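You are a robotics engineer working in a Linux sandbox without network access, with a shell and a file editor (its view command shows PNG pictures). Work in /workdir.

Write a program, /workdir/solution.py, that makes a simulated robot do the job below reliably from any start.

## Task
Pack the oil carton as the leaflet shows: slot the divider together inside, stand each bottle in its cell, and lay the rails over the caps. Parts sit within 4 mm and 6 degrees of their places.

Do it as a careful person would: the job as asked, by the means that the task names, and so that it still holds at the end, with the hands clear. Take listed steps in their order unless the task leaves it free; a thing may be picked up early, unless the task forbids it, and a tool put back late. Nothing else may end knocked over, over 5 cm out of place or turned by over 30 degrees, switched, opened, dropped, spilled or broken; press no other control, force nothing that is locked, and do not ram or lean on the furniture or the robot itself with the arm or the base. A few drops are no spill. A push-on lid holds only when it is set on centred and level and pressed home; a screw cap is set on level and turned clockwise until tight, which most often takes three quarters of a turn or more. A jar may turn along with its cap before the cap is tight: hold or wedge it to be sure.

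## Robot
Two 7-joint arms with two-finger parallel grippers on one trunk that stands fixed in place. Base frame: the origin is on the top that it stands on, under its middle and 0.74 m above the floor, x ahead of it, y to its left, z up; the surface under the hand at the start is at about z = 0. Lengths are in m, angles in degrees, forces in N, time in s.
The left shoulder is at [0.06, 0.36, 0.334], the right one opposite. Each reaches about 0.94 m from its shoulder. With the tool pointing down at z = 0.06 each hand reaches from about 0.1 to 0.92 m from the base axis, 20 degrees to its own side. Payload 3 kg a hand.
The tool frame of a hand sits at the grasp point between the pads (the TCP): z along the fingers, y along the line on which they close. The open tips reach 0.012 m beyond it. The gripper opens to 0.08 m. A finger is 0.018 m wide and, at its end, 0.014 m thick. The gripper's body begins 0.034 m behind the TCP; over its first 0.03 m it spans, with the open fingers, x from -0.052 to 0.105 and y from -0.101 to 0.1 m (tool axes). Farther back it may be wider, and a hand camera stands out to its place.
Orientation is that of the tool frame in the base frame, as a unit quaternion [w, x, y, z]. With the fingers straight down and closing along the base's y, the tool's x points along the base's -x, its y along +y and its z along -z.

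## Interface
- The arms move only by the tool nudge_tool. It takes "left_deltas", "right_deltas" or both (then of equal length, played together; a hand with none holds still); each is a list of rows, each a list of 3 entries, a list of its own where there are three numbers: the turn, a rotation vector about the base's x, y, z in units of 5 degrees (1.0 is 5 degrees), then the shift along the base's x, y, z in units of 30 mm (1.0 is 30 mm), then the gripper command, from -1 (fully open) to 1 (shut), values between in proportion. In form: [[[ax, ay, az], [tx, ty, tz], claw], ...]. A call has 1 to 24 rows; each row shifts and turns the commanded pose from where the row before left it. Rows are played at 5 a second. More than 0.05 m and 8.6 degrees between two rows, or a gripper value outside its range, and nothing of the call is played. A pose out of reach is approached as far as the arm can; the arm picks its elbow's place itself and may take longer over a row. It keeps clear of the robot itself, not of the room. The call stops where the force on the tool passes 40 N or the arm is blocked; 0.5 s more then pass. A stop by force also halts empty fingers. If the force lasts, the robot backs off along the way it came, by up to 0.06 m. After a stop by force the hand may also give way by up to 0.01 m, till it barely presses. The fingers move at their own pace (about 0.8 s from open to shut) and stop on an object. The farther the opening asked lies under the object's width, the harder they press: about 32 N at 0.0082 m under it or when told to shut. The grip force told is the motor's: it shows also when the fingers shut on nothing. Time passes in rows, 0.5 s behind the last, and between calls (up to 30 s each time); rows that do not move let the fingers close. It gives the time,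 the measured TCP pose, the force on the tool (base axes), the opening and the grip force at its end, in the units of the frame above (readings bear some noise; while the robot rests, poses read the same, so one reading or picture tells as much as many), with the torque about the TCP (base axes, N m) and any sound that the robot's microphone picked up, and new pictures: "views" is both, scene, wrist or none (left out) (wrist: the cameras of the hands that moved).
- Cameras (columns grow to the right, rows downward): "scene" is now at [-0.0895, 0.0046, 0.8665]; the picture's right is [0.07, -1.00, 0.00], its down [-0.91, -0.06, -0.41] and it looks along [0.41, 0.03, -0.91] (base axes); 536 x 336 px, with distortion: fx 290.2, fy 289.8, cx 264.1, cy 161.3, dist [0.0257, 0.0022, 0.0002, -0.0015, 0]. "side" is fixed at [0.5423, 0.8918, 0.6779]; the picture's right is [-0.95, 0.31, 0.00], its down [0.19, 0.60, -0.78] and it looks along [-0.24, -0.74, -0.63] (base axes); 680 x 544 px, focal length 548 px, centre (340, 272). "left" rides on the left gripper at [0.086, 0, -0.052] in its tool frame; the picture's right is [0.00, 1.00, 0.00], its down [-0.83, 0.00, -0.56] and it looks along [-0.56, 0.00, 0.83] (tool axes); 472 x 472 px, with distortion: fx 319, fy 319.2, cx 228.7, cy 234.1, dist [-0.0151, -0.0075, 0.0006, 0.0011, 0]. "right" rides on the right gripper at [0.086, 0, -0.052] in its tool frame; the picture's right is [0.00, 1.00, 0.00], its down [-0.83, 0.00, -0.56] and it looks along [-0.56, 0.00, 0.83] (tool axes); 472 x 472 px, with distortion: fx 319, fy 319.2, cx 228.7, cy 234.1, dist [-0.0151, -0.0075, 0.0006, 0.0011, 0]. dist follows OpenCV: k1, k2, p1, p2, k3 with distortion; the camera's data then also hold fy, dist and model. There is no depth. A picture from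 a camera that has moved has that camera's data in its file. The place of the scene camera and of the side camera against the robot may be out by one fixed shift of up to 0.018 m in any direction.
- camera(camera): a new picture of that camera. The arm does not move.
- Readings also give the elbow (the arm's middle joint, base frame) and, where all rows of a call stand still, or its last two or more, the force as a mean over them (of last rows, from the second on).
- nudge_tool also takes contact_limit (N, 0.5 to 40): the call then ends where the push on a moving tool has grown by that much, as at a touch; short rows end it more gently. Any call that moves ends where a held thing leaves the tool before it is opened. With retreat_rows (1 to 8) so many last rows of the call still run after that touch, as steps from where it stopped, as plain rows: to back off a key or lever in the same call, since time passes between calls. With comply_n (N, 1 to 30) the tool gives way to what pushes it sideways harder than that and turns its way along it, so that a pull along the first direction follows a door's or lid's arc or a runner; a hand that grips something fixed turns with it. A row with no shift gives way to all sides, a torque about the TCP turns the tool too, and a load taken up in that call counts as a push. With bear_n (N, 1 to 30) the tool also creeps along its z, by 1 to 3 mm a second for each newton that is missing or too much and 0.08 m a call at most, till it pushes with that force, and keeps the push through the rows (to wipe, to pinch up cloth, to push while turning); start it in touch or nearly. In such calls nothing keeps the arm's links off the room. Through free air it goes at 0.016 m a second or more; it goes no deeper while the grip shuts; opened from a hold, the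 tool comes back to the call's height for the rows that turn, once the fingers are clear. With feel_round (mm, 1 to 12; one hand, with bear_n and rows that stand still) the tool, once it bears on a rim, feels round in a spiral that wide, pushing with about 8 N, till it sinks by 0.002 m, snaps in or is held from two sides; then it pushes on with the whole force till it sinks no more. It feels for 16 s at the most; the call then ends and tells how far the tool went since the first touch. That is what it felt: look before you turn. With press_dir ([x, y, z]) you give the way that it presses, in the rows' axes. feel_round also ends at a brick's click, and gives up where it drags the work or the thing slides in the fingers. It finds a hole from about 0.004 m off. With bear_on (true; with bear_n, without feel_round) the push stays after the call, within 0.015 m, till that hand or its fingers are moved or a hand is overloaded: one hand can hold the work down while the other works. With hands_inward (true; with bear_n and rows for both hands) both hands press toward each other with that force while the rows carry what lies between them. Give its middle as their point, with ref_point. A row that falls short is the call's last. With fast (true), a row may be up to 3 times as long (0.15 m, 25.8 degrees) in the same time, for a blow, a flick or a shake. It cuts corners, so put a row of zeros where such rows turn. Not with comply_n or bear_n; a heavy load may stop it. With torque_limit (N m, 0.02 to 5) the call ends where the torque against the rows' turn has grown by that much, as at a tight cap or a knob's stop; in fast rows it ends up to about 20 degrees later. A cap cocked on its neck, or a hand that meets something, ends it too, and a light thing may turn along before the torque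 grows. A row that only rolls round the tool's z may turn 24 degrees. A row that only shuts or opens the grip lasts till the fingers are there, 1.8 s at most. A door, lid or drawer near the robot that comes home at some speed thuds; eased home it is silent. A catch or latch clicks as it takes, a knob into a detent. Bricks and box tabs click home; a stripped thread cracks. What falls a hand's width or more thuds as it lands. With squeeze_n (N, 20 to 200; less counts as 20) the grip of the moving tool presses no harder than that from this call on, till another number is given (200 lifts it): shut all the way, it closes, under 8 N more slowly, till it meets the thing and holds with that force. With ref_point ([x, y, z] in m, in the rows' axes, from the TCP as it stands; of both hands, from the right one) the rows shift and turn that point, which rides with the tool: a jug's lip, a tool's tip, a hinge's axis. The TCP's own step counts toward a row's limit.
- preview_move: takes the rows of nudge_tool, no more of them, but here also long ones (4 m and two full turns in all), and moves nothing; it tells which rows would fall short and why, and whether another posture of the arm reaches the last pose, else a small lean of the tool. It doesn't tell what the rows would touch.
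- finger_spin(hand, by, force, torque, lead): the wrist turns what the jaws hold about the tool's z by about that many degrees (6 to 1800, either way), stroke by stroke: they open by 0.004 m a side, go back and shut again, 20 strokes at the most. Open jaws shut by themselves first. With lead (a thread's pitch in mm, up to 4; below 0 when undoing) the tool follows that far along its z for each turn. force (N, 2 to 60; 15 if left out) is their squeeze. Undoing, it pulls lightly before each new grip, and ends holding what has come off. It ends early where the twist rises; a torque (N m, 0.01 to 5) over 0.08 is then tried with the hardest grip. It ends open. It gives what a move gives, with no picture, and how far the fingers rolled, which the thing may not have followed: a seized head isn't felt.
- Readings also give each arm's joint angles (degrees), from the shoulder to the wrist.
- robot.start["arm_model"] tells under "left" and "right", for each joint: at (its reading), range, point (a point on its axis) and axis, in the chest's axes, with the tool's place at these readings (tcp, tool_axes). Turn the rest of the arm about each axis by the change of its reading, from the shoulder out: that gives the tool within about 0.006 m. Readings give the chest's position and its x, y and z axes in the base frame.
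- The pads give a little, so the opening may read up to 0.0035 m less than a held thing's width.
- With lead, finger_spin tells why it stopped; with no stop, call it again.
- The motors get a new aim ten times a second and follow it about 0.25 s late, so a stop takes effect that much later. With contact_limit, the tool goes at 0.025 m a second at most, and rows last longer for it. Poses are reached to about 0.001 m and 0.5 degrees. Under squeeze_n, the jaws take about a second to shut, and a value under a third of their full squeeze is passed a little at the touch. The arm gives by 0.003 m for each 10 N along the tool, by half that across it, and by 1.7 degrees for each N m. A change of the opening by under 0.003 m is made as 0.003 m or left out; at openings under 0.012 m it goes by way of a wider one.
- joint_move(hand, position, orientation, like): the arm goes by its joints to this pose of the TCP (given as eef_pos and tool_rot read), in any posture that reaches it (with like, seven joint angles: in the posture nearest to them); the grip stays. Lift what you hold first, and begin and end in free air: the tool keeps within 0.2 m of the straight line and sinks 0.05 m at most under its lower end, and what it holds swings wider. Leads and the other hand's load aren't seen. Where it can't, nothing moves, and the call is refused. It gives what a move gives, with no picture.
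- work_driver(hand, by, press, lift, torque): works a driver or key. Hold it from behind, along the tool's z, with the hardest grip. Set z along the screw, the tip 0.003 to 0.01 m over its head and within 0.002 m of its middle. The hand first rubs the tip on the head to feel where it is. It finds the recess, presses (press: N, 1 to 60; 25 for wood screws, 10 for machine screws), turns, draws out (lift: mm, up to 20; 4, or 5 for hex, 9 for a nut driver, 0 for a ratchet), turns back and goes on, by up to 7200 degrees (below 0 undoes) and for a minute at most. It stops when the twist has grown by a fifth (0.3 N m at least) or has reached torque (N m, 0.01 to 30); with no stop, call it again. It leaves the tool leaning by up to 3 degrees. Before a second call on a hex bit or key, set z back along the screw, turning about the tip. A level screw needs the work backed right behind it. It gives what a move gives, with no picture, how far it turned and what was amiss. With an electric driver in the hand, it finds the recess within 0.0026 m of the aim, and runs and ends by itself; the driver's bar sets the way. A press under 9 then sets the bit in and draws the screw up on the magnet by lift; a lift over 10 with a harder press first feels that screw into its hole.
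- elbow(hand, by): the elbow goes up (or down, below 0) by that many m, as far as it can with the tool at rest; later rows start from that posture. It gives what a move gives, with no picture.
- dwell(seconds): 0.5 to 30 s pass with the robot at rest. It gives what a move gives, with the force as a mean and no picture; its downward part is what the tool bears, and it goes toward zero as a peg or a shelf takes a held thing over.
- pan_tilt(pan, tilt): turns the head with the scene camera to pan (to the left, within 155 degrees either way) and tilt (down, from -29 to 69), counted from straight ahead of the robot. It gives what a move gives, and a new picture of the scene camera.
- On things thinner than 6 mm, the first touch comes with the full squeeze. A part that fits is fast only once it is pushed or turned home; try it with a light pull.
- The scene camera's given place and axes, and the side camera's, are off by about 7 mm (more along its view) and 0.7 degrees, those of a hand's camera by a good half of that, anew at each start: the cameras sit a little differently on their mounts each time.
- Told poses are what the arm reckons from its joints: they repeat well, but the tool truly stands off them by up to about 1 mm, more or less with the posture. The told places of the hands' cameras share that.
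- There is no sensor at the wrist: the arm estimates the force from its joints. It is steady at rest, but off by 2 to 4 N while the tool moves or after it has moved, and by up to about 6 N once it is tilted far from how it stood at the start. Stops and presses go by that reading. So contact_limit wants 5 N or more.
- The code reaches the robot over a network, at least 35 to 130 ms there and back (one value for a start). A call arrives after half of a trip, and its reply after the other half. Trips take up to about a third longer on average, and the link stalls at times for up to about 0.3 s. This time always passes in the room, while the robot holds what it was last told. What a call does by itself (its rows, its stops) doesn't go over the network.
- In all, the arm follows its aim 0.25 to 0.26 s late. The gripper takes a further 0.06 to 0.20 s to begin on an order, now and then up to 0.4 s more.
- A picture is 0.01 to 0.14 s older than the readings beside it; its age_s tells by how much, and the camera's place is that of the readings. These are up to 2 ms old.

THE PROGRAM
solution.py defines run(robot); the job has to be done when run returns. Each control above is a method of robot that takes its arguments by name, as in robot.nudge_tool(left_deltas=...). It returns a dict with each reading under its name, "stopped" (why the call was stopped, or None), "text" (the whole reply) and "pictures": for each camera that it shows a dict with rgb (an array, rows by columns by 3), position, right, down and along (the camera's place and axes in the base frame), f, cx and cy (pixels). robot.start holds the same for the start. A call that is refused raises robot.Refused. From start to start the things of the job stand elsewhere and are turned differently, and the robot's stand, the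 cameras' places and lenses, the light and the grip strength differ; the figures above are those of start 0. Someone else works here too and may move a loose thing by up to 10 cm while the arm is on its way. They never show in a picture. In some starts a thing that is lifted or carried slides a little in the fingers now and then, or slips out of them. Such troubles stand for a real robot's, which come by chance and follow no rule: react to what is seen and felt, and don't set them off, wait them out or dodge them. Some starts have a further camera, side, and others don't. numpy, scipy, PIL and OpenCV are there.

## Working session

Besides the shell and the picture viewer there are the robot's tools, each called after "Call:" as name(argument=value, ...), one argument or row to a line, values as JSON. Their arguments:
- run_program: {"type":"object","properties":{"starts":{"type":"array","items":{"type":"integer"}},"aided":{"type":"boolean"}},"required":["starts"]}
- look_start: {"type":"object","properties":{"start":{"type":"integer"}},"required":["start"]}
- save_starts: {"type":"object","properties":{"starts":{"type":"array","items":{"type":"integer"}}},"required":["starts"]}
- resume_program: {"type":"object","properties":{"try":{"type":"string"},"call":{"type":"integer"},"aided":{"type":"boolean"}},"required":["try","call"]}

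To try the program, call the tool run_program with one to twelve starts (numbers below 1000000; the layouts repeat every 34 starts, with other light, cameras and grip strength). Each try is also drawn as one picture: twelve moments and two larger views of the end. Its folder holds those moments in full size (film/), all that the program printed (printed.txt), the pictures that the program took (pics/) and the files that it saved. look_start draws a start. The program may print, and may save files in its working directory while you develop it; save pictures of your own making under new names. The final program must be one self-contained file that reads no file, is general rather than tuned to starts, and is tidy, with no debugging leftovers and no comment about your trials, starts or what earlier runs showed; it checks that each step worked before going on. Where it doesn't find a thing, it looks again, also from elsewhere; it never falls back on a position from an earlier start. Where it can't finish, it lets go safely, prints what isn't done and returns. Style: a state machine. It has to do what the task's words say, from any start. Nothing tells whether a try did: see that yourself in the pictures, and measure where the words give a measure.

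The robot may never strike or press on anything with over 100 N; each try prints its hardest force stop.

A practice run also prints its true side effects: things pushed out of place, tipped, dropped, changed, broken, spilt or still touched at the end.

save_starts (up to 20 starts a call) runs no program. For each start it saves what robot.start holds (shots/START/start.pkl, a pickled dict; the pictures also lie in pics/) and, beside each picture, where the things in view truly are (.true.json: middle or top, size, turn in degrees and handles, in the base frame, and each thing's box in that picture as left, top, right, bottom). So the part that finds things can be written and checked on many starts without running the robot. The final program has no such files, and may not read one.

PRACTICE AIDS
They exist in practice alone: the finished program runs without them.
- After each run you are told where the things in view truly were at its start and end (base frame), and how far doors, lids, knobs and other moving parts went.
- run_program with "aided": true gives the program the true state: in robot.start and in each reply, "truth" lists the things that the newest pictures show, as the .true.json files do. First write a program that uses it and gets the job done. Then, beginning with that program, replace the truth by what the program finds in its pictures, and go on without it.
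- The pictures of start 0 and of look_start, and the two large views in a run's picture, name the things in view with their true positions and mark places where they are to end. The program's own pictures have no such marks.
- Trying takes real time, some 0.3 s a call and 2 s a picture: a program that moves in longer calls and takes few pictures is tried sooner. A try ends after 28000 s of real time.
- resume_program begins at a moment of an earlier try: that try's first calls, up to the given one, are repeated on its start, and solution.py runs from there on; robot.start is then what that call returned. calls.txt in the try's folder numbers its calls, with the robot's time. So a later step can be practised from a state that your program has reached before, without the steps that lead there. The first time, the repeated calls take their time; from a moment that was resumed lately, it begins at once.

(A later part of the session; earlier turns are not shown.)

```bash
cd /workdir && ls && wc -l src/* g_old.py && cat src/a_base.py src/b_view.py
```

```text
build.py
built
cal1.py
cal2.py
cal3.py
chk.py
dev.py
devhook.py
ed.py
eyes.pkl
g_old.py
lib0.py
p.py
pics
probe.py
runs
s0.txt
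s1.txt
shots
sim.py
solution.py
src
start0
t.py
t1.py
t2.py
t3.py
t4.py
tex.pkl
util.py
v
  124 src/a_base.py
  293 src/b_view.py
  338 src/c_find.py
  169 src/d_arm.py
  147 src/e_plan.py
  267 src/f_scene.py
  354 g_old.py
 1692 total
"""Packs the oil carton: two long strips, three short strips, twelve bottles, three rails.

Everything is found and measured with the two wrist cameras. Lengths are in metres and
angles in degrees. A "spot" is (x, y, yaw) on the table; a "pose" is a 4 x 4 matrix.
"""
import itertools
from dataclasses import dataclass, field
from enum import Enum, auto
from functools import cached_property

import cv2
import numpy as np
from scipy.ndimage import gaussian_filter1d
from scipy.spatial.transform import Rotation

# ---------------------------------------------------------------- the parts

CARTON = np.array([0.2126, 0.1516, 0.076])
CARTON_WALL = 0.003
CARTON_FLOOR = 0.006
CELL_PITCH = 0.049
STRIP_LENGTH = {"long": 0.205, "short": 0.144}
STRIP_HEIGHT = 0.062
STRIP_THICKNESS = 0.003
FLUTE_PITCH = {"long": 0.00777, "short": 0.007655}
FLUTE_CREST = np.array([0.0, -0.00075])
FLUTE_STEP = 0.0005
TOP_SLOTS = {"long": (-CELL_PITCH, 0.0, CELL_PITCH), "short": ()}
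RACK_ORDER = ("short", "short", "short", "long", "long")
RACK = np.array([0.128, 0.19, 0.02])
RACK_PITCH = 0.035
RACK_TOP = 0.070
RAIL = np.array([0.190, 0.031, 0.0173])
RAIL_WALL = 0.003
BOTTLE_HEIGHT, BOTTLE_RADIUS, BOTTLE_SHOULDER = 0.095, 0.020, 0.059
CAP_HEIGHT, CAP_RADIUS = 0.020, 0.011
LABEL = (0.0185, 0.0427)
COLOURS = ("blue", "green", "orange")
LEAFLET = np.array([0.315, 0.42])
LEAFLET_LEAN = 60.0
TABLE = ((-0.12, -0.90), (0.74, 0.90))

# Weights on white-balanced RGB that give about 1 on the named surface and 0 on the table.
TINTS = {
    "blue": (-1.2, 0.0, 1.2),
    "green": (-1.1, 2.2, -1.1),
    "orange": (0.87, 0.0, -0.87),
    "card": (2.2, 0.0, -2.2),
}

# ---------------------------------------------------------------- the robot

HANDS = ("left", "right")
FULL_OPENING = 0.08
PAD_GIVE = 0.0006
CAMERA_PLACE = np.array([0.0864, 0.0, -0.052])
CAMERA_PITCH = 34.25
MOUNT_SPREAD = (0.004, 0.004, 0.004, 0.3, 0.3, 0.3)
UP = np.array([0.0, 0.0, 1.0])


# ---------------------------------------------------------------- geometry

def turn(vector):
    """Rotation matrix of a rotation vector in degrees."""
    return Rotation.from_rotvec(vector, degrees=True).as_matrix()


def turn_vector(matrix):
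    return Rotation.from_matrix(matrix).as_rotvec(degrees=True)


def pose(place=(0, 0, 0), axes=None):
    result = np.eye(4)
    result[:3, 3] = place
    if axes is not None:
        result[:3, :3] = axes
    return result


def spot_pose(spot, z=0.0):
    c, s = np.cos(np.radians(spot[2])), np.sin(np.radians(spot[2]))
    return np.array([[c, -s, 0, spot[0]], [s, c, 0, spot[1]], [0, 0, 1, z], [0, 0, 0, 1.0]])


def pose_spot(frame):
    return np.array([frame[0, 3], frame[1, 3], np.degrees(np.arctan2(frame[1, 0], frame[0, 0]))])


def tool_pose(place, yaw=0.0, tilt=0.0):
    """Fingers down, camera towards the robot; tilt swings the camera's view towards the vertical."""
    return pose(place, turn([0, 0, yaw]) @ turn([0, tilt, 0]) @ np.diag([-1.0, 1.0, -1.0]))


def shifted(frame, by):
    return pose(frame[:3, 3] + by, frame[:3, :3])


def inverse(frame):
    return pose(-frame[:3, :3].T @ frame[:3, 3], frame[:3, :3].T)


def apply(frame, points):
    return np.asarray(points) @ frame[:3, :3].T + frame[:3, 3]


def wrap(angle, period=360.0):
    return (angle + period / 2) % period - period / 2


def unit(vectors):
    return vectors / np.maximum(np.linalg.norm(vectors, axis=-1, keepdims=True), 1e-12)


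def lattice(*values):
    return np.array(list(itertools.product(*values)), float)


def camera_mount(error):
    """Pose of a wrist camera in its tool frame, given its shift and turn from the drawing."""
    c, s = np.cos(np.radians(CAMERA_PITCH)), np.sin(np.radians(CAMERA_PITCH))
    drawn = np.array([[0, 1, 0], [-c, 0, -s], [-s, 0, c]]).T
    return pose(CAMERA_PLACE + error[:3], turn(error[3:]) @ drawn)


# ---------------------------------------------------------------- pictures

@dataclass
class Eye:
    """What has been learnt about one wrist camera."""
    error: np.ndarray = field(default_factory=lambda: np.zeros(6))
    white: np.ndarray = field(default_factory=lambda: np.full(3, 64.0))


class View:
    """A wrist camera's picture together with the pose of the tool that carried it."""

    def __init__(self, picture, eye, tool, opening):
        self.raw = picture["rgb"]
        self.focal = np.array([picture["f"], picture.get("fy", picture["f"])])
        self.centre = np.array([picture["cx"], picture["cy"]])
        self.distortion = picture.get("dist", (0, 0, 0, 0, 0))
        self.eye, self.tool, self.opening = eye, tool, opening

    @cached_property
    def free(self):
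        """1 at the pixels that neither the fingers nor the picture's border take up."""
        mask = np.zeros(self.raw.shape[:2], np.float32)
        mask[2:-2, 2:-2] = 1
        for side in (-1, 1):
            for part in finger_hulls(self.opening, side):
                self.hide(apply(self.tool, part), mask)
        return mask

    @property
    def camera(self):
        return self.tool @ camera_mount(self.eye.error)

    def project(self, points, camera=None):
        local = apply(inverse(self.camera if camera is None else camera), points)
        depth = np.maximum(local[..., 2], 1e-3)
        x, y = np.clip(local[..., 0] / depth, -1.6, 1.6), np.clip(local[..., 1] / depth, -1.6, 1.6)
        k1, k2, p1, p2 = self.distortion[:4]
        r = x * x + y * y
        scale = 1 + r * (k1 + r * k2)
        bent = np.stack([x * scale + 2 * p1 * x * y + p2 * (r + 2 * x * x),
                         y * scale + 2 * p2 * x * y + p1 * (r + 2 * y * y)], -1)
        return bent * self.focal + self.centre

    def hide(self, points, mask=None):
        """Marks the pixels behind a convex body as not to be used."""
        mask = self.free if mask is None else mask
        hull = cv2.convexHull(np.round(self.project(points)).astype(np.int32))
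        cv2.fillConvexPoly(mask, hull, 0)
        cv2.polylines(mask, [hull], True, 0, 7)

    def colours(self, blur=0.0):
        rgb = (self.raw / self.eye.white).astype(np.float32)
        return cv2.GaussianBlur(rgb, (0, 0), blur) if blur else rgb

    @cached_property
    def log_light(self):
        return np.log(self.colours(0.7).mean(-1) + 0.1)

    @cached_property
    def not_blue(self):
        return -self.colours()[..., 2]

    @cached_property
    def not_table(self):
        return self.tint("card") + np.minimum(self.not_blue, -0.45)

    @cached_property
    def whiteness(self):
        return self.colours().min(-1)

    def tint(self, name):
        return self.colours() @ np.float32(TINTS[name])

    def brown(self):
        """1 where the picture has the hue of brown card, however dark."""
        r, _, b = np.moveaxis(self.colours(1.0), -1, 0)
        return np.clip(((r - b) / (r + b + 0.05) - 0.08) / 0.12, 0, 1)

    def solid(self):
        """1 where the picture shows brown card or something much darker than the table."""
        return np.maximum(self.brown(), np.clip((0.75 - self.colours(1.0).mean(-1)) / 0.25, 0, 1))

    def sees(self, points):
        return sample(self.free, self.project(points)) > 0.99


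def sample(image, pixels):
    """Bilinear values of an image at pixel positions of any shape; 0 outside."""
    flat = np.float32(pixels).reshape(-1, 2)
    padded = np.zeros((len(flat) // 1024 + 1, 1024, 2), np.float32)
    padded.reshape(-1, 2)[:len(flat)] = flat
    values = cv2.remap(image, padded, None, cv2.INTER_LINEAR)
    return values.reshape((-1,) + image.shape[2:])[:len(flat)].reshape(pixels.shape[:-1] + image.shape[2:])


def finger_hulls(opening, side):
    """Corners, in the tool frame, of the pad and the shank of one finger."""
    def slices(rows):
        return np.array([(x, side * (opening / 2 + y), z)
                         for z, inner, outer, half in rows for y in (inner, outer) for x in (-half, half)])
    return (slices([(0.0105, -0.001, 0.010, 0.0095), (-0.007, -0.001, 0.010, 0.0095)]),
            slices([(-0.005, 0.004, 0.011, 0.0095), (-0.022, 0.011, 0.024, 0.012), (-0.034, 0.011, 0.025, 0.013)]))


class Plan:
    """A level grid on which pictures are laid out as seen from straight above."""

    def __init__(self, low, high, step):
        self.low, self.step = np.array(low[:2], float), step
        self.x, self.y = np.meshgrid(np.arange(low[0], high[0], step), np.arange(low[1], high[1], step))

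    @classmethod
    def around(cls, centre, reach, step):
        return cls(np.array(centre[:2]) - reach, np.array(centre[:2]) + reach, step)

    def lay(self, view, image, z):
        """The image's values where the grid, at height z, shows in the view; and where it does show."""
        pixels = view.project(np.stack([self.x, self.y, np.full_like(self.x, z)], -1))
        return sample(image, pixels), sample(view.free, pixels) > 0.99

    def kernel(self, reach, yaw=0.0):
        """Lengthwise and crosswise coordinates of a filter kernel turned by yaw."""
        n = int(reach / self.step) + 1
        x, y = np.meshgrid(np.arange(-n, n + 1) * self.step, np.arange(-n, n + 1) * self.step)
        c, s = np.cos(np.radians(yaw)), np.sin(np.radians(yaw))
        return c * x + s * y, c * y - s * x

    @staticmethod
    def mean(values, where):
        return cv2.filter2D(np.float32(values), -1, np.float32(where / where.sum()), borderType=cv2.BORDER_CONSTANT)

    def peaks(self, score, floor, apart, most):
        """Grid indices of the highest scores over floor that lie well apart."""
        score, found = score.copy(), []
        while len(found) < most:
            at = np.unravel_index(score.argmax(), score.shape)
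            if score[at] < floor:
                break
            found.append(at)
            score[np.hypot(self.x - self.x[at], self.y - self.y[at]) < apart] = -np.inf
        return found


# ---------------------------------------------------------------- fitting outlines to edges

@dataclass
class Outline:
    """Points on a model's edges, running anticlockwise as the camera sees them.

    pixels(x, points) projects them for the parameters x. The image is higher inside than outside.
    """
    view: View
    image: np.ndarray
    points: np.ndarray
    tangents: np.ndarray
    pixels: callable
    least_step: float = 0.04
    masked: bool = True
    noise: float = 1.0


@dataclass
class Fit:
    x: np.ndarray
    sigma: np.ndarray
    support: float
    seen: float


def segments(corners, spacing, trim=0.0):
    """Points and tangents along the lines from corners[i][0] to corners[i][1]."""
    points, tangents = [], []
    for a, b in np.asarray(corners, float):
        length = np.linalg.norm(b - a)
        along = np.linspace(trim, length - trim, max(3, round(length / spacing)))[:, None]
        points.append(a + along * (b - a) / length)
        tangents.append(np.tile((b - a) / length, (len(along), 1)))
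    return np.vstack(points), np.vstack(tangents)


def find_edges(outline, x, radius):
    """For each outline point, the steepest fall of the image within radius pixels along its normal."""
    pixels = outline.pixels(x, outline.points)
    along = unit(outline.pixels(x, outline.points + 1e-4 * outline.tangents) - pixels)
    normals = np.stack([-along[:, 1], along[:, 0]], -1)
    offsets = np.arange(-radius - 2.5, radius + 2.6, 0.5)
    line = pixels[:, None] + offsets[:, None] * normals[:, None]
    profile = np.mean([sample(outline.image, line + k * along[:, None]) for k in (-2, -1, 0, 1, 2)], axis=0)
    slope = -2 * gaussian_filter1d(profile, 1.4, axis=1, order=1)[:, 4:-4]
    offsets = offsets[4:-4]
    best = (slope * (1 - 0.4 * (offsets / (radius + 0.5)) ** 2))[:, 1:-1].argmax(1) + 1
    before, peak, after = (slope[np.arange(len(best)), best + k] for k in (-1, 0, 1))
    bend = np.minimum(before - 2 * peak + after, -1e-9)
    edges = pixels + (offsets[best] + 0.5 * np.clip(0.5 * (before - after) / bend, -1, 1))[:, None] * normals
    shown = outline.view.free if outline.masked else np.ones_like(outline.image)
    ends = [edges + 2 * normals, edges - 2 * normals, pixels + 4 * normals, pixels - 4 * normals]
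    seen = (sample(shown, np.array(ends)) > 0.99).all(0)
    return edges, normals, seen, seen & (peak > outline.least_step)


def fit_outlines(outlines_at, start, spread, radii):
    """Robust fit of the parameters, which are expected within about spread of start."""
    start, spread = np.array(start, float), np.array(spread, float)
    x = start.copy()
    for radius in radii:
        outlines = list(outlines_at(x))
        edges, normals, seen, found = map(np.concatenate, zip(*(find_edges(o, x, radius) for o in outlines)))
        noise = np.concatenate([np.full(len(o.points), o.noise) for o in outlines])

        def misses(at):
            return ((np.vstack([o.pixels(at, o.points) for o in outlines]) - edges) * normals).sum(1)

        miss = misses(x)
        slopes = np.stack([misses(x + 1e-3 * step) - miss for step in np.diag(spread)], 1) / 1e-3
        move = np.zeros(len(x))
        for scale in np.geomspace(radius, max(0.4, radius / 5), 6):
            weights = found / (1 + ((miss + slopes @ move) / scale) ** 2) ** 2 / (noise * max(1, scale)) ** 2
            normal = slopes.T @ (weights[:, None] * slopes) + np.eye(len(x))
            move = -np.linalg.solve(normal, slopes.T @ (weights * miss) + (x - start) / spread)
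        x = x + move * spread
    close = found & (np.abs(misses(x)) < 1.0)
    return Fit(x, np.sqrt(np.diag(np.linalg.inv(normal))) * spread, close.sum() / max(seen.sum(), 1), seen.mean())


def carton_outline(view, spot, pixels):
    """The carton's silhouette: its rim, or its foot where a wall shows from outside. Edge-on walls are left out."""
    eye = apply(inverse(spot_pose(spot)), view.camera[:3, 3])
    corners = np.array([(1, 1, 0), (-1, 1, 0), (-1, -1, 0), (1, -1, 0)]) * CARTON / 2
    for ends in np.stack([corners, np.roll(corners, -1, 0)], 1):
        middle = ends.mean(0)
        outside = (eye - middle) @ unit(middle)
        if outside < 0.001:
            yield Outline(view, view.not_blue, *segments([ends + CARTON[2] * UP], 0.005, 0.004), pixels)
        elif outside > 0.012:
            yield Outline(view, view.not_table, *segments([ends], 0.005, 0.004), pixels, noise=2.5)


def fit_carton(views, spot, radii=(8, 4, 2, 2), spread=(0.02, 0.02, 8)):
    """Fits the carton's spot, allowing for a small error in the cameras' height."""
    def outlines(x):
        return [o for view in views for o in carton_outline(
            view, x[:3], lambda at, points, v=view: v.project(apply(spot_pose(at[:3], at[3]), points)))]
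    fit = fit_outlines(outlines, (*spot, 0), (*spread, 0.0004), radii)
    return Fit(fit.x[:3], fit.sigma[:3], fit.support, fit.seen)


def pad_outline(opening):
    """Visible edges of the two dark finger pads, in the tool frame."""
    y = opening / 2
    path = [(0.00888, y + 0.001, 0.0096), (0.00888, y + 0.00934, 0.0096), (0.00888, y + 0.00936, -0.00593),
            (0.00888, y + 0.00792, -0.00593), (-0.00768, y + 0.00792, -0.00593), (-0.00768, y, -0.00593)]
    lines = np.array([(path[i + 1], path[i]) for i in (0, 1, 3, 4)])
    return segments(np.vstack([lines, lines[:, ::-1] * (1, -1, 1)]), 0.001, trim=0.0018)


def pad_sighting(view):
    return Outline(view, -view.colours()[..., 1], *pad_outline(view.opening), masked=False, noise=2.0,
                   pixels=lambda at, points: view.project(points, camera_mount(at[:6])))


def calibrate_on_pads(eye, views):
    """Finds the camera's place on its mount from where the open pads show."""
    shifts = np.array(list(itertools.product(np.arange(-0.016, 0.017, 0.001), repeat=3)))
    score = np.zeros(len(shifts))
    drawn = camera_mount(np.zeros(6))
    for view in views:
        points, tangents = (part[::3] for part in pad_outline(view.opening))
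        along = unit(view.project(points + 1e-4 * tangents, drawn) - view.project(points, drawn))
        outward = 3.5 * np.stack([-along[:, 1], along[:, 0]], -1)
        pixels = view.project(points - shifts[:, None], drawn)
        light = np.log(view.colours(1.5)[..., 1] + 0.1)
        score += np.clip(sample(light, pixels + outward) - sample(light, pixels - outward), -0.3, 0.5).mean(1)
    start = np.r_[shifts[score.argmax()], 0, 0, 0]
    eye.error = fit_outlines(lambda x: [pad_sighting(v) for v in views], start, MOUNT_SPREAD, (6, 3, 2)).x


def calibrate_on_carton(eye, views, spot):
    """Fits the camera's mount to its pads and to the carton as seen from several poses."""
    def carton(x, i):
        def pixels(at, points):
            camera = shifted(views[i].tool @ camera_mount(at[:6]), at[9 + 3 * i:12 + 3 * i])
            return views[i].project(apply(spot_pose(at[6:9]), points), camera)
        return carton_outline(views[i], x[6:9], pixels)

    start = np.r_[eye.error, fit_carton(views, spot, (12, 8, 5)).x, np.zeros(3 * len(views))]
    spread = MOUNT_SPREAD + (0.02, 0.02, 5) + (0.0003,) * 3 * len(views)
    fit = fit_outlines(lambda x: [o for i, v in enumerate(views) for o in [pad_sighting(v), *carton(x, i)]],
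                       start, spread, (8, 5, 3, 2, 2))
    eye.error = fit.x[:6]
    return fit
```

```bash
cd /workdir && cat src/c_find.py
```

```text
# ---------------------------------------------------------------- finding the parts

# How far a part may shift (x, y, z) and turn (about x, y, z) from where it is expected.
STANDING = (0.01, 0.01, 0, 0, 0, 0)
LYING = (0.02, 0.02, 0, 0, 0, 8)
PERCHED = (0.005, 0.005, 0.004, 3, 4, 3)
HELD = (0.003, 0.0004, 0.003, 0.3, 5, 0.4)


def ring(radius, z, count=24):
    angles = np.linspace(0, 2 * np.pi, count, endpoint=False)
    return np.stack([radius * np.cos(angles), radius * np.sin(angles), np.full(count, z)], -1)


def box_corners(size):
    return lattice((-size[0] / 2, size[0] / 2), (-size[1] / 2, size[1] / 2), (0, size[2]))


def bottle_hull():
    return np.vstack([ring(BOTTLE_RADIUS, 0), ring(BOTTLE_RADIUS, BOTTLE_SHOULDER), ring(CAP_RADIUS, BOTTLE_HEIGHT)])


def arc(radius, z, angles):
    """Points and tangents on a level circle, in the order of the angles."""
    c, s = np.cos(angles), np.sin(angles)
    way = np.sign(angles[-1] - angles[0])
    return np.stack([radius * c, radius * s, z + 0 * c], -1), way * np.stack([-s, c, 0 * c], -1)


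def joined(*curves):
    return tuple(np.vstack(part) for part in zip(*curves))


def cap_outline(eye):
    """Silhouette of the cap of a bottle that stands at the origin, seen from the point eye."""
    graze = np.arccos(min(1.0, CAP_RADIUS / np.hypot(*eye[:2])))
    facing = np.arctan2(eye[1], eye[0])
    angles = np.linspace(-np.pi, np.pi, 40, endpoint=False)
    top, bottom = BOTTLE_HEIGHT - 0.0006, BOTTLE_HEIGHT - CAP_HEIGHT + 0.0003
    rims = arc(CAP_RADIUS - 0.0003, np.where(np.abs(angles) < graze, bottom, top), facing + angles)
    if graze < 1.2:
        return rims
    left, right = (CAP_RADIUS * np.array([np.cos(facing + a), np.sin(facing + a)]) for a in (-graze, graze))
    return joined(rims, segments([((*left, top), (*left, bottom)), ((*right, bottom), (*right, top))], 0.003, 0.003))


def label_outline(eye):
    """The near edges of the white band on a bottle's label."""
    angles = np.arctan2(eye[1], eye[0]) + np.linspace(-0.9, 0.9, 16)
    return joined(arc(BOTTLE_RADIUS, LABEL[0], angles), arc(BOTTLE_RADIUS, LABEL[1], angles[::-1]))


def rail_outline(width):
    corners = np.array([(1, 1, 2), (-1, 1, 2), (-1, -1, 2), (1, -1, 2)]) * (RAIL[0], width, RAIL[2]) / 2
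    lines = list(zip(corners, np.roll(corners, -1, 0)))
    return joined(segments(lines[0::2], 0.006, 0.004), segments(lines[1::2], 0.002, 0.004))


def fit_part(views, kind, frame, spread, radii, held=False):
    """Fits the frame of a bottle or a rail. A held one shifts and turns in the tool's axes, and a held rail gives a little."""
    pivot = views[0].tool if held else frame
    local = inverse(pivot) @ frame
    loose = np.flatnonzero(spread)
    tints = [view.tint("card" if kind == "rail" else kind) for view in views]

    def frame_at(x):
        move = np.zeros(6)
        move[loose] = x
        return pivot @ pose(move[:3], turn(move[3:])) @ local

    def outlines(x):
        for view, tint in zip(views, tints):
            def pixels(at, points, view=view):
                return view.project(apply(frame_at(at), points))
            eye = apply(inverse(frame_at(x)), view.camera[:3, 3])
            if kind == "rail":
                yield Outline(view, tint, *rail_outline(view.opening + PAD_GIVE if held else RAIL[1]), pixels, 0.025)
            else:
                yield Outline(view, tint, *cap_outline(eye), pixels, 0.025)
                if held:
                    yield Outline(view, view.whiteness, *label_outline(eye), pixels)

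    fit = fit_outlines(outlines, np.zeros(len(loose)), np.array(spread)[loose], radii)
    return Fit(frame_at(fit.x), fit.sigma, fit.support, fit.seen)


def fit_held(view, kind, in_hand):
    """Fits the frame of a held bottle or rail, which may have slid and turned between the pads."""
    def fit_from(depth, pitch):
        start = view.tool @ pose((0, 0, depth), turn([0, pitch, 0])) @ in_hand
        return fit_part([view], kind, start, HELD, (14, 8, 4, 2, 2), held=True)

    fits = [fit_from(0, 0)]
    if fits[0].support < 0.8:
        fits += [fit_from(*start) for start in lattice((0, 0.007), range(-24, 25, 6))]
    return max(fits, key=lambda fit: fit.support * fit.seen)


def find_bottles(views, plan, z=0.0):
    """Upright bottles that stand at height z, as (colour, frame), the surest first."""
    radius = np.hypot(*plan.kernel(0.017))
    disc, rim = radius < 0.0095, (radius > 0.0125) & (radius < 0.016)
    found = []
    for colour in COLOURS:
        total, count = np.zeros((2,) + plan.x.shape)
        for view in views:
            top, shown = plan.lay(view, view.tint(colour), z + BOTTLE_HEIGHT)
            shoulder, _ = plan.lay(view, view.tint(colour), z + BOTTLE_SHOULDER + 0.005)
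            score = np.minimum(plan.mean(top, disc) - 0.5 * np.maximum(plan.mean(top, rim), 0), 5 * plan.mean(shoulder, disc))
            shown = plan.mean(shown, radius < 0.013) > 0.99
            total, count = total + score * shown, count + shown
        score = total / np.maximum(count, 1)
        for at in plan.peaks(score, 0.4, 0.03, 6):
            place = np.array([plan.x[at], plan.y[at]])
            seeing = [view for view in views if view.sees(np.r_[place, z + BOTTLE_HEIGHT])] or views
            fits = [fit_part([view], colour, pose((*place, z)), STANDING, (4, 2, 2)) for view in seeing]
            frames = [fit.x for fit in fits if fit.support > 0.6]
            if len(frames) >= len(fits) / 2:
                found.append((score[at] + len(frames) / len(fits), colour, np.mean(frames, axis=0)))
    return [item[1:] for item in sorted(found, key=lambda item: -item[0])]


def best_turned(plan, yaws, score_at, floor, apart, most):
    """Spots at which a template scores best, over the given yaws."""
    best, best_yaw = np.full(plan.x.shape, -np.inf), np.zeros(plan.x.shape)
    for yaw in yaws:
        score = score_at(yaw)
        best_yaw[score > best] = yaw
        best = np.maximum(best, score)
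    return [(np.array([plan.x[at], plan.y[at], best_yaw[at]]), best[at]) for at in plan.peaks(best, floor, apart, most)]


def blend(plan, views, feature, z):
    """Mean of a feature over the views at height z, and where any of them shows the grid."""
    laid = [plan.lay(view, feature(view), z) for view in views]
    count = sum(shown.astype(np.float32) for _, shown in laid)
    return sum(values * shown for values, shown in laid) / np.maximum(count, 1), count > 0


def inside(u, v, length, width):
    return (np.abs(u) < length / 2) & (np.abs(v) < width / 2)


def find_carton(views, plan):
    """The best fit of the carton's outline among the large brown or dark patches."""
    spots = []
    for feature in (View.brown, View.solid):
        patches, shown = blend(plan, views, feature, CARTON[2] * 0.8)
        patches = np.where(shown, patches, 0.5)

        def score_at(yaw):
            u, v = plan.kernel(0.16, yaw)
            body = inside(u, v, *CARTON[:2])
            return plan.mean(patches, body) - plan.mean(patches, inside(u, v, *CARTON[:2] + 0.04) & ~body)

        spots += [spot for spot, _ in best_turned(plan, range(0, 180, 5), score_at, 0.25, 0.03, 4)]
    fits = []
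    for spot in spots:
        seeing = [view for view in views if view.sees(apply(spot_pose(spot), box_corners(CARTON))).mean() > 0.45]
        if seeing:
            fit = fit_carton(seeing, spot, (24, 16, 10, 6, 3), (0.03, 0.03, 10))
            fit.support = np.mean([fit_carton([view], fit.x).support for view in seeing])
            fits.append(fit)
    return max(fits, key=lambda fit: fit.support, default=None)


def cleared(view, image, hulls):
    """The image with nothing left where the convex bodies show."""
    mask = np.ones_like(image)
    for hull in hulls:
        view.hide(hull, mask)
    return image * mask


def find_rails(views, plan, known):
    """Frames of rails that lie on the table, away from the known things' hulls, the surest first."""
    card, shown = blend(plan, views, lambda v: cleared(v, np.clip(v.tint("card") / 0.6, 0, 1) * v.brown(), known), RAIL[2])
    card = np.where(shown, card, 0.5)

    def score_at(yaw):
        u, v = plan.kernel(0.115, yaw)
        top = inside(u, v, *RAIL[:2] - 0.003)
        halo = inside(u, v, *RAIL[:2] + 0.03) & ~inside(u, v, *RAIL[:2] + 0.008)
        return plan.mean(card, top) - plan.mean(card, halo)

    found = []
    for spot, score in best_turned(plan, range(0, 180, 3), score_at, 0.5, 0.04, 6):
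        seeing = [view for view in views if view.sees(apply(spot_pose(spot), box_corners(RAIL))).mean() > 0.45]
        if seeing:
            fit = fit_part(seeing, "rail", spot_pose(spot), LYING, (10, 6, 3, 2))
            if score + fit.support > 1.35:
                found.append(fit.x)
    return found


def find_rack(views, plan, known):
    """Rough spot of the rack: brown strips beside grey ones, away from the known things' hulls."""
    brown, _ = blend(plan, views, lambda view: cleared(view, view.brown(), known), 0.04)
    solid, _ = blend(plan, views, lambda view: cleared(view, view.solid(), known), 0.04)

    def score_at(yaw):
        u, v = plan.kernel(0.17, yaw)
        long, short = inside(u, v - 0.052, 0.205, 0.05), inside(u, v + 0.03, 0.144, 0.1)
        halo = inside(u, v, 0.25, 0.21) & ~inside(u, v - 0.052, 0.215, 0.07) & ~inside(u, v, 0.16, 0.18)
        return np.minimum(plan.mean(brown, long), plan.mean(solid, short)) - plan.mean(solid, halo)

    found = best_turned(plan, range(-180, 180, 6), score_at, 0.4, 0.1, 1)
    return found[0][0] if found else None


def flute_scores(view, kind, frames, reach, masked=True):
    """How well the flutes on a strip's top edge match the picture.

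    The flutes are a wave with a crest at the strip's middle. Rows of the result belong to
    the frames, columns to lengthwise shifts of up to reach.
    """
    n, r = round(STRIP_LENGTH[kind] / 2 / FLUTE_STEP), round(reach / FLUTE_STEP)
    period = round(FLUTE_PITCH[kind] / FLUTE_STEP) | 1
    x = np.arange(-n - r - period, n + r + period + 1) * FLUTE_STEP
    crests = frames[:, :3] @ (*FLUTE_CREST, STRIP_HEIGHT, 1)
    pixels = view.project(crests[:, None] + x[:, None] * frames[:, None, :3, 0])
    light = sample(view.log_light, pixels)
    seen = np.float32(cv2.blur(sample(view.free if masked else np.ones_like(view.free), pixels), (period, 1)) > 0.99)
    ripple = cv2.blur(light - cv2.blur(light, (period, 1)), (3, 1)) * seen
    ripple /= np.sqrt(cv2.blur(ripple ** 2, (period, 1)) + 0.08 ** 2)
    x = np.arange(-n, n + 1) * FLUTE_STEP
    fluted = np.float32([np.abs(x[:, None] - TOP_SLOTS[kind]).min(1, initial=1) > 0.005])
    wave = fluted * np.float32(np.cos(2 * np.pi * x / FLUTE_PITCH[kind]))
    score = 2 * cv2.filter2D(ripple, -1, wave) - 0.4 * cv2.filter2D(seen, -1, fluted)
    return score[:, n + period:-n - period] / fluted.sum()


def moved_frames(frame, moves):
    """The strip's frame after moves (lengthwise, sideways, up, pitch, yaw) about the middle of its top edge."""
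    steps = np.tile(np.eye(4), (len(moves), 1, 1))
    steps[:, :3, :3] = turn(np.c_[np.zeros(len(moves)), moves[:, 3:]])
    steps[:, :3, 3] = moves[:, :3] + STRIP_HEIGHT * (UP - steps[:, :3, 2])
    return frame @ steps


def fit_strip(view, kind, frame, reach, masked=True):
    """The strip's frame within reach (lengthwise, sideways, up, pitch, yaw) of the given one, and its score."""
    steps = np.array([0.0007, 0.001, 0.8, 0.5])
    counts = np.ceil(np.array(reach[1:]) / steps)
    move = np.zeros(4)
    for _ in range(5):
        moves = move + lattice(*(np.arange(-c, c + 1) for c in counts)) * steps
        frames = moved_frames(frame, np.insert(moves, 0, 0, axis=1))
        scores = flute_scores(view, kind, frames, reach[0], masked)
        rows, best = np.arange(len(moves)), scores[:, 1:-1].argmax(1) + 1
        shift, rise = summit(*(scores[rows, best + k] for k in (-1, 0, 1)))
        i = (scores[rows, best] + rise).argmax()
        move, counts, steps = moves[i], np.minimum(counts, 2), steps / 2
    return frames[i] @ pose(((best[i] + shift[i] - scores.shape[1] // 2) * FLUTE_STEP, 0, 0)), scores[i, best[i]] + rise[i]


def track_strip(reference, start, view, kind, guess):
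    """A held strip's frame in the tool, and the match, by comparing its top edge with how it showed at start."""
    x = np.arange(-STRIP_LENGTH[kind] / 2 - 0.001, STRIP_LENGTH[kind] / 2 + 0.001, FLUTE_STEP)
    edge = np.stack(np.broadcast_arrays(x, np.array([[-0.0008], [0.0], [0.0008]]), STRIP_HEIGHT), -1)

    def ripples(seen_by, frames):
        pixels = seen_by.project(edge.reshape(-1, 3) @ frames[:, :3, :3].swapaxes(1, 2) + frames[:, None, :3, 3],
                                 camera_mount(seen_by.eye.error)).reshape(-1, len(x), 2)
        light = sample(seen_by.log_light, pixels)
        seen = cv2.blur(sample(np.ones_like(seen_by.log_light), pixels), (15, 1)) > 0.99
        return ((light - cv2.blur(light, (15, 1))) * seen).reshape(len(frames), -1), seen.reshape(len(frames), -1)

    template, known = ripples(reference, start[None])
    kept = known.reshape(3, -1).any(0)
    x, edge, template = x[kept], edge[:, kept], template.reshape(3, -1)[:, kept].ravel()
    steps, counts, move = np.array([0.0012, 0.0015, 1.5]), (10, 6, 8), np.zeros(3)
    for _ in range(7):
        moves = move + lattice(*(np.arange(-c, c + 1) for c in counts)) * steps
        frames = moved_frames(guess, np.insert(moves, (1, 3), 0, axis=1))
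        values, seen = ripples(view, frames)
        match = values @ template / np.sqrt((values ** 2).sum(1) * ((seen + 0.2 * ~seen) @ template ** 2) + 1e-9)
        move, steps, counts = moves[match.argmax()], steps / 2, (2, 3, 3)
    return frames[match.argmax()], match.max()


def summit(before, peak, after):
    """Place and extra height of the top of the parabola through three values."""
    slope = (after - before) / 2
    place = np.clip(-slope / np.minimum(before - 2 * peak + after, -1e-9), -1, 1)
    return place, slope * place / 2


def rack_frame(spot, index):
    return spot_pose(spot, RACK_TOP - STRIP_HEIGHT) @ pose((0, (index - 2) * RACK_PITCH, 0))


def fit_rack(view, spot, indices, reach=0.04, turn_reach=14):
    """The rack's spot from the strips that stand in it, and how clearly they show."""
    step = 0.0007
    r, pitch = round(reach / step), round(RACK_PITCH / step)
    best = (-np.inf, spot)
    for yaw in spot[2] + np.arange(-turn_reach, turn_reach + 0.1, 0.7):
        total = 0
        for kind in {RACK_ORDER[i] for i in indices}:
            rows = [(i - 2) * pitch for i in indices if RACK_ORDER[i] == kind]
            frames = np.tile(rack_frame((*spot[:2], yaw), 2), (max(rows) - min(rows) + 2 * r + 1, 1, 1))
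            frames[:, :3, 3] += np.arange(min(rows) - r, max(rows) + r + 1)[:, None] * step * frames[0, :3, 1]
            scores = flute_scores(view, kind, frames, reach)
            total = total + sum(scores[row - min(rows):][:2 * r + 1] for row in rows) / len(indices)
        j, i = np.unravel_index(total.argmax(), total.shape)
        if total[j, i] > best[0]:
            centre = apply(spot_pose((*spot[:2], yaw)), ((i - total.shape[1] // 2) * FLUTE_STEP, (j - r) * step, 0))
            best = (total[j, i], np.r_[centre[:2], yaw])
    return best[1], best[0]


def leaflet_frame(foot):
    """Frame at the middle of the leaflet's foot: x up its face, z out of it."""
    return pose((*foot, 0), turn([0, -LEAFLET_LEAN, 0]))


def find_leaflet(views):
    """Middle of the leaflet's foot, from its three by three brown drawings on white."""
    plan = Plan((0.40, -0.45), (0.66, 0.45), 0.005)
    feet = np.stack([plan.x, plan.y, 0 * plan.x], -1)[..., None, :]

    def brownness(places):
        points = feet + apply(leaflet_frame((0, 0)), [(u, y, 0) for u, y in places])
        total = count = 0
        for view in views:
            pixels = view.project(points)
            shown = sample(view.free, pixels)
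            total, count = total + (sample(cv2.blur(view.brown(), (15, 15)), pixels) * shown).sum(-1), count + shown.sum(-1)
        return total / (count + 2)

    rows, columns = (0.052, 0.137, 0.22), (-0.135, 0, 0.135)
    gaps = list(itertools.product(rows, (-0.2, -0.068, 0.068, 0.2))) + list(itertools.product((0.005, 0.1), columns))
    score = brownness(itertools.product(rows, columns)) - brownness(gaps)
    at = np.unravel_index(score.argmax(), score.shape)
    return np.array([plan.x[at], plan.y[at]]), score[at]
```

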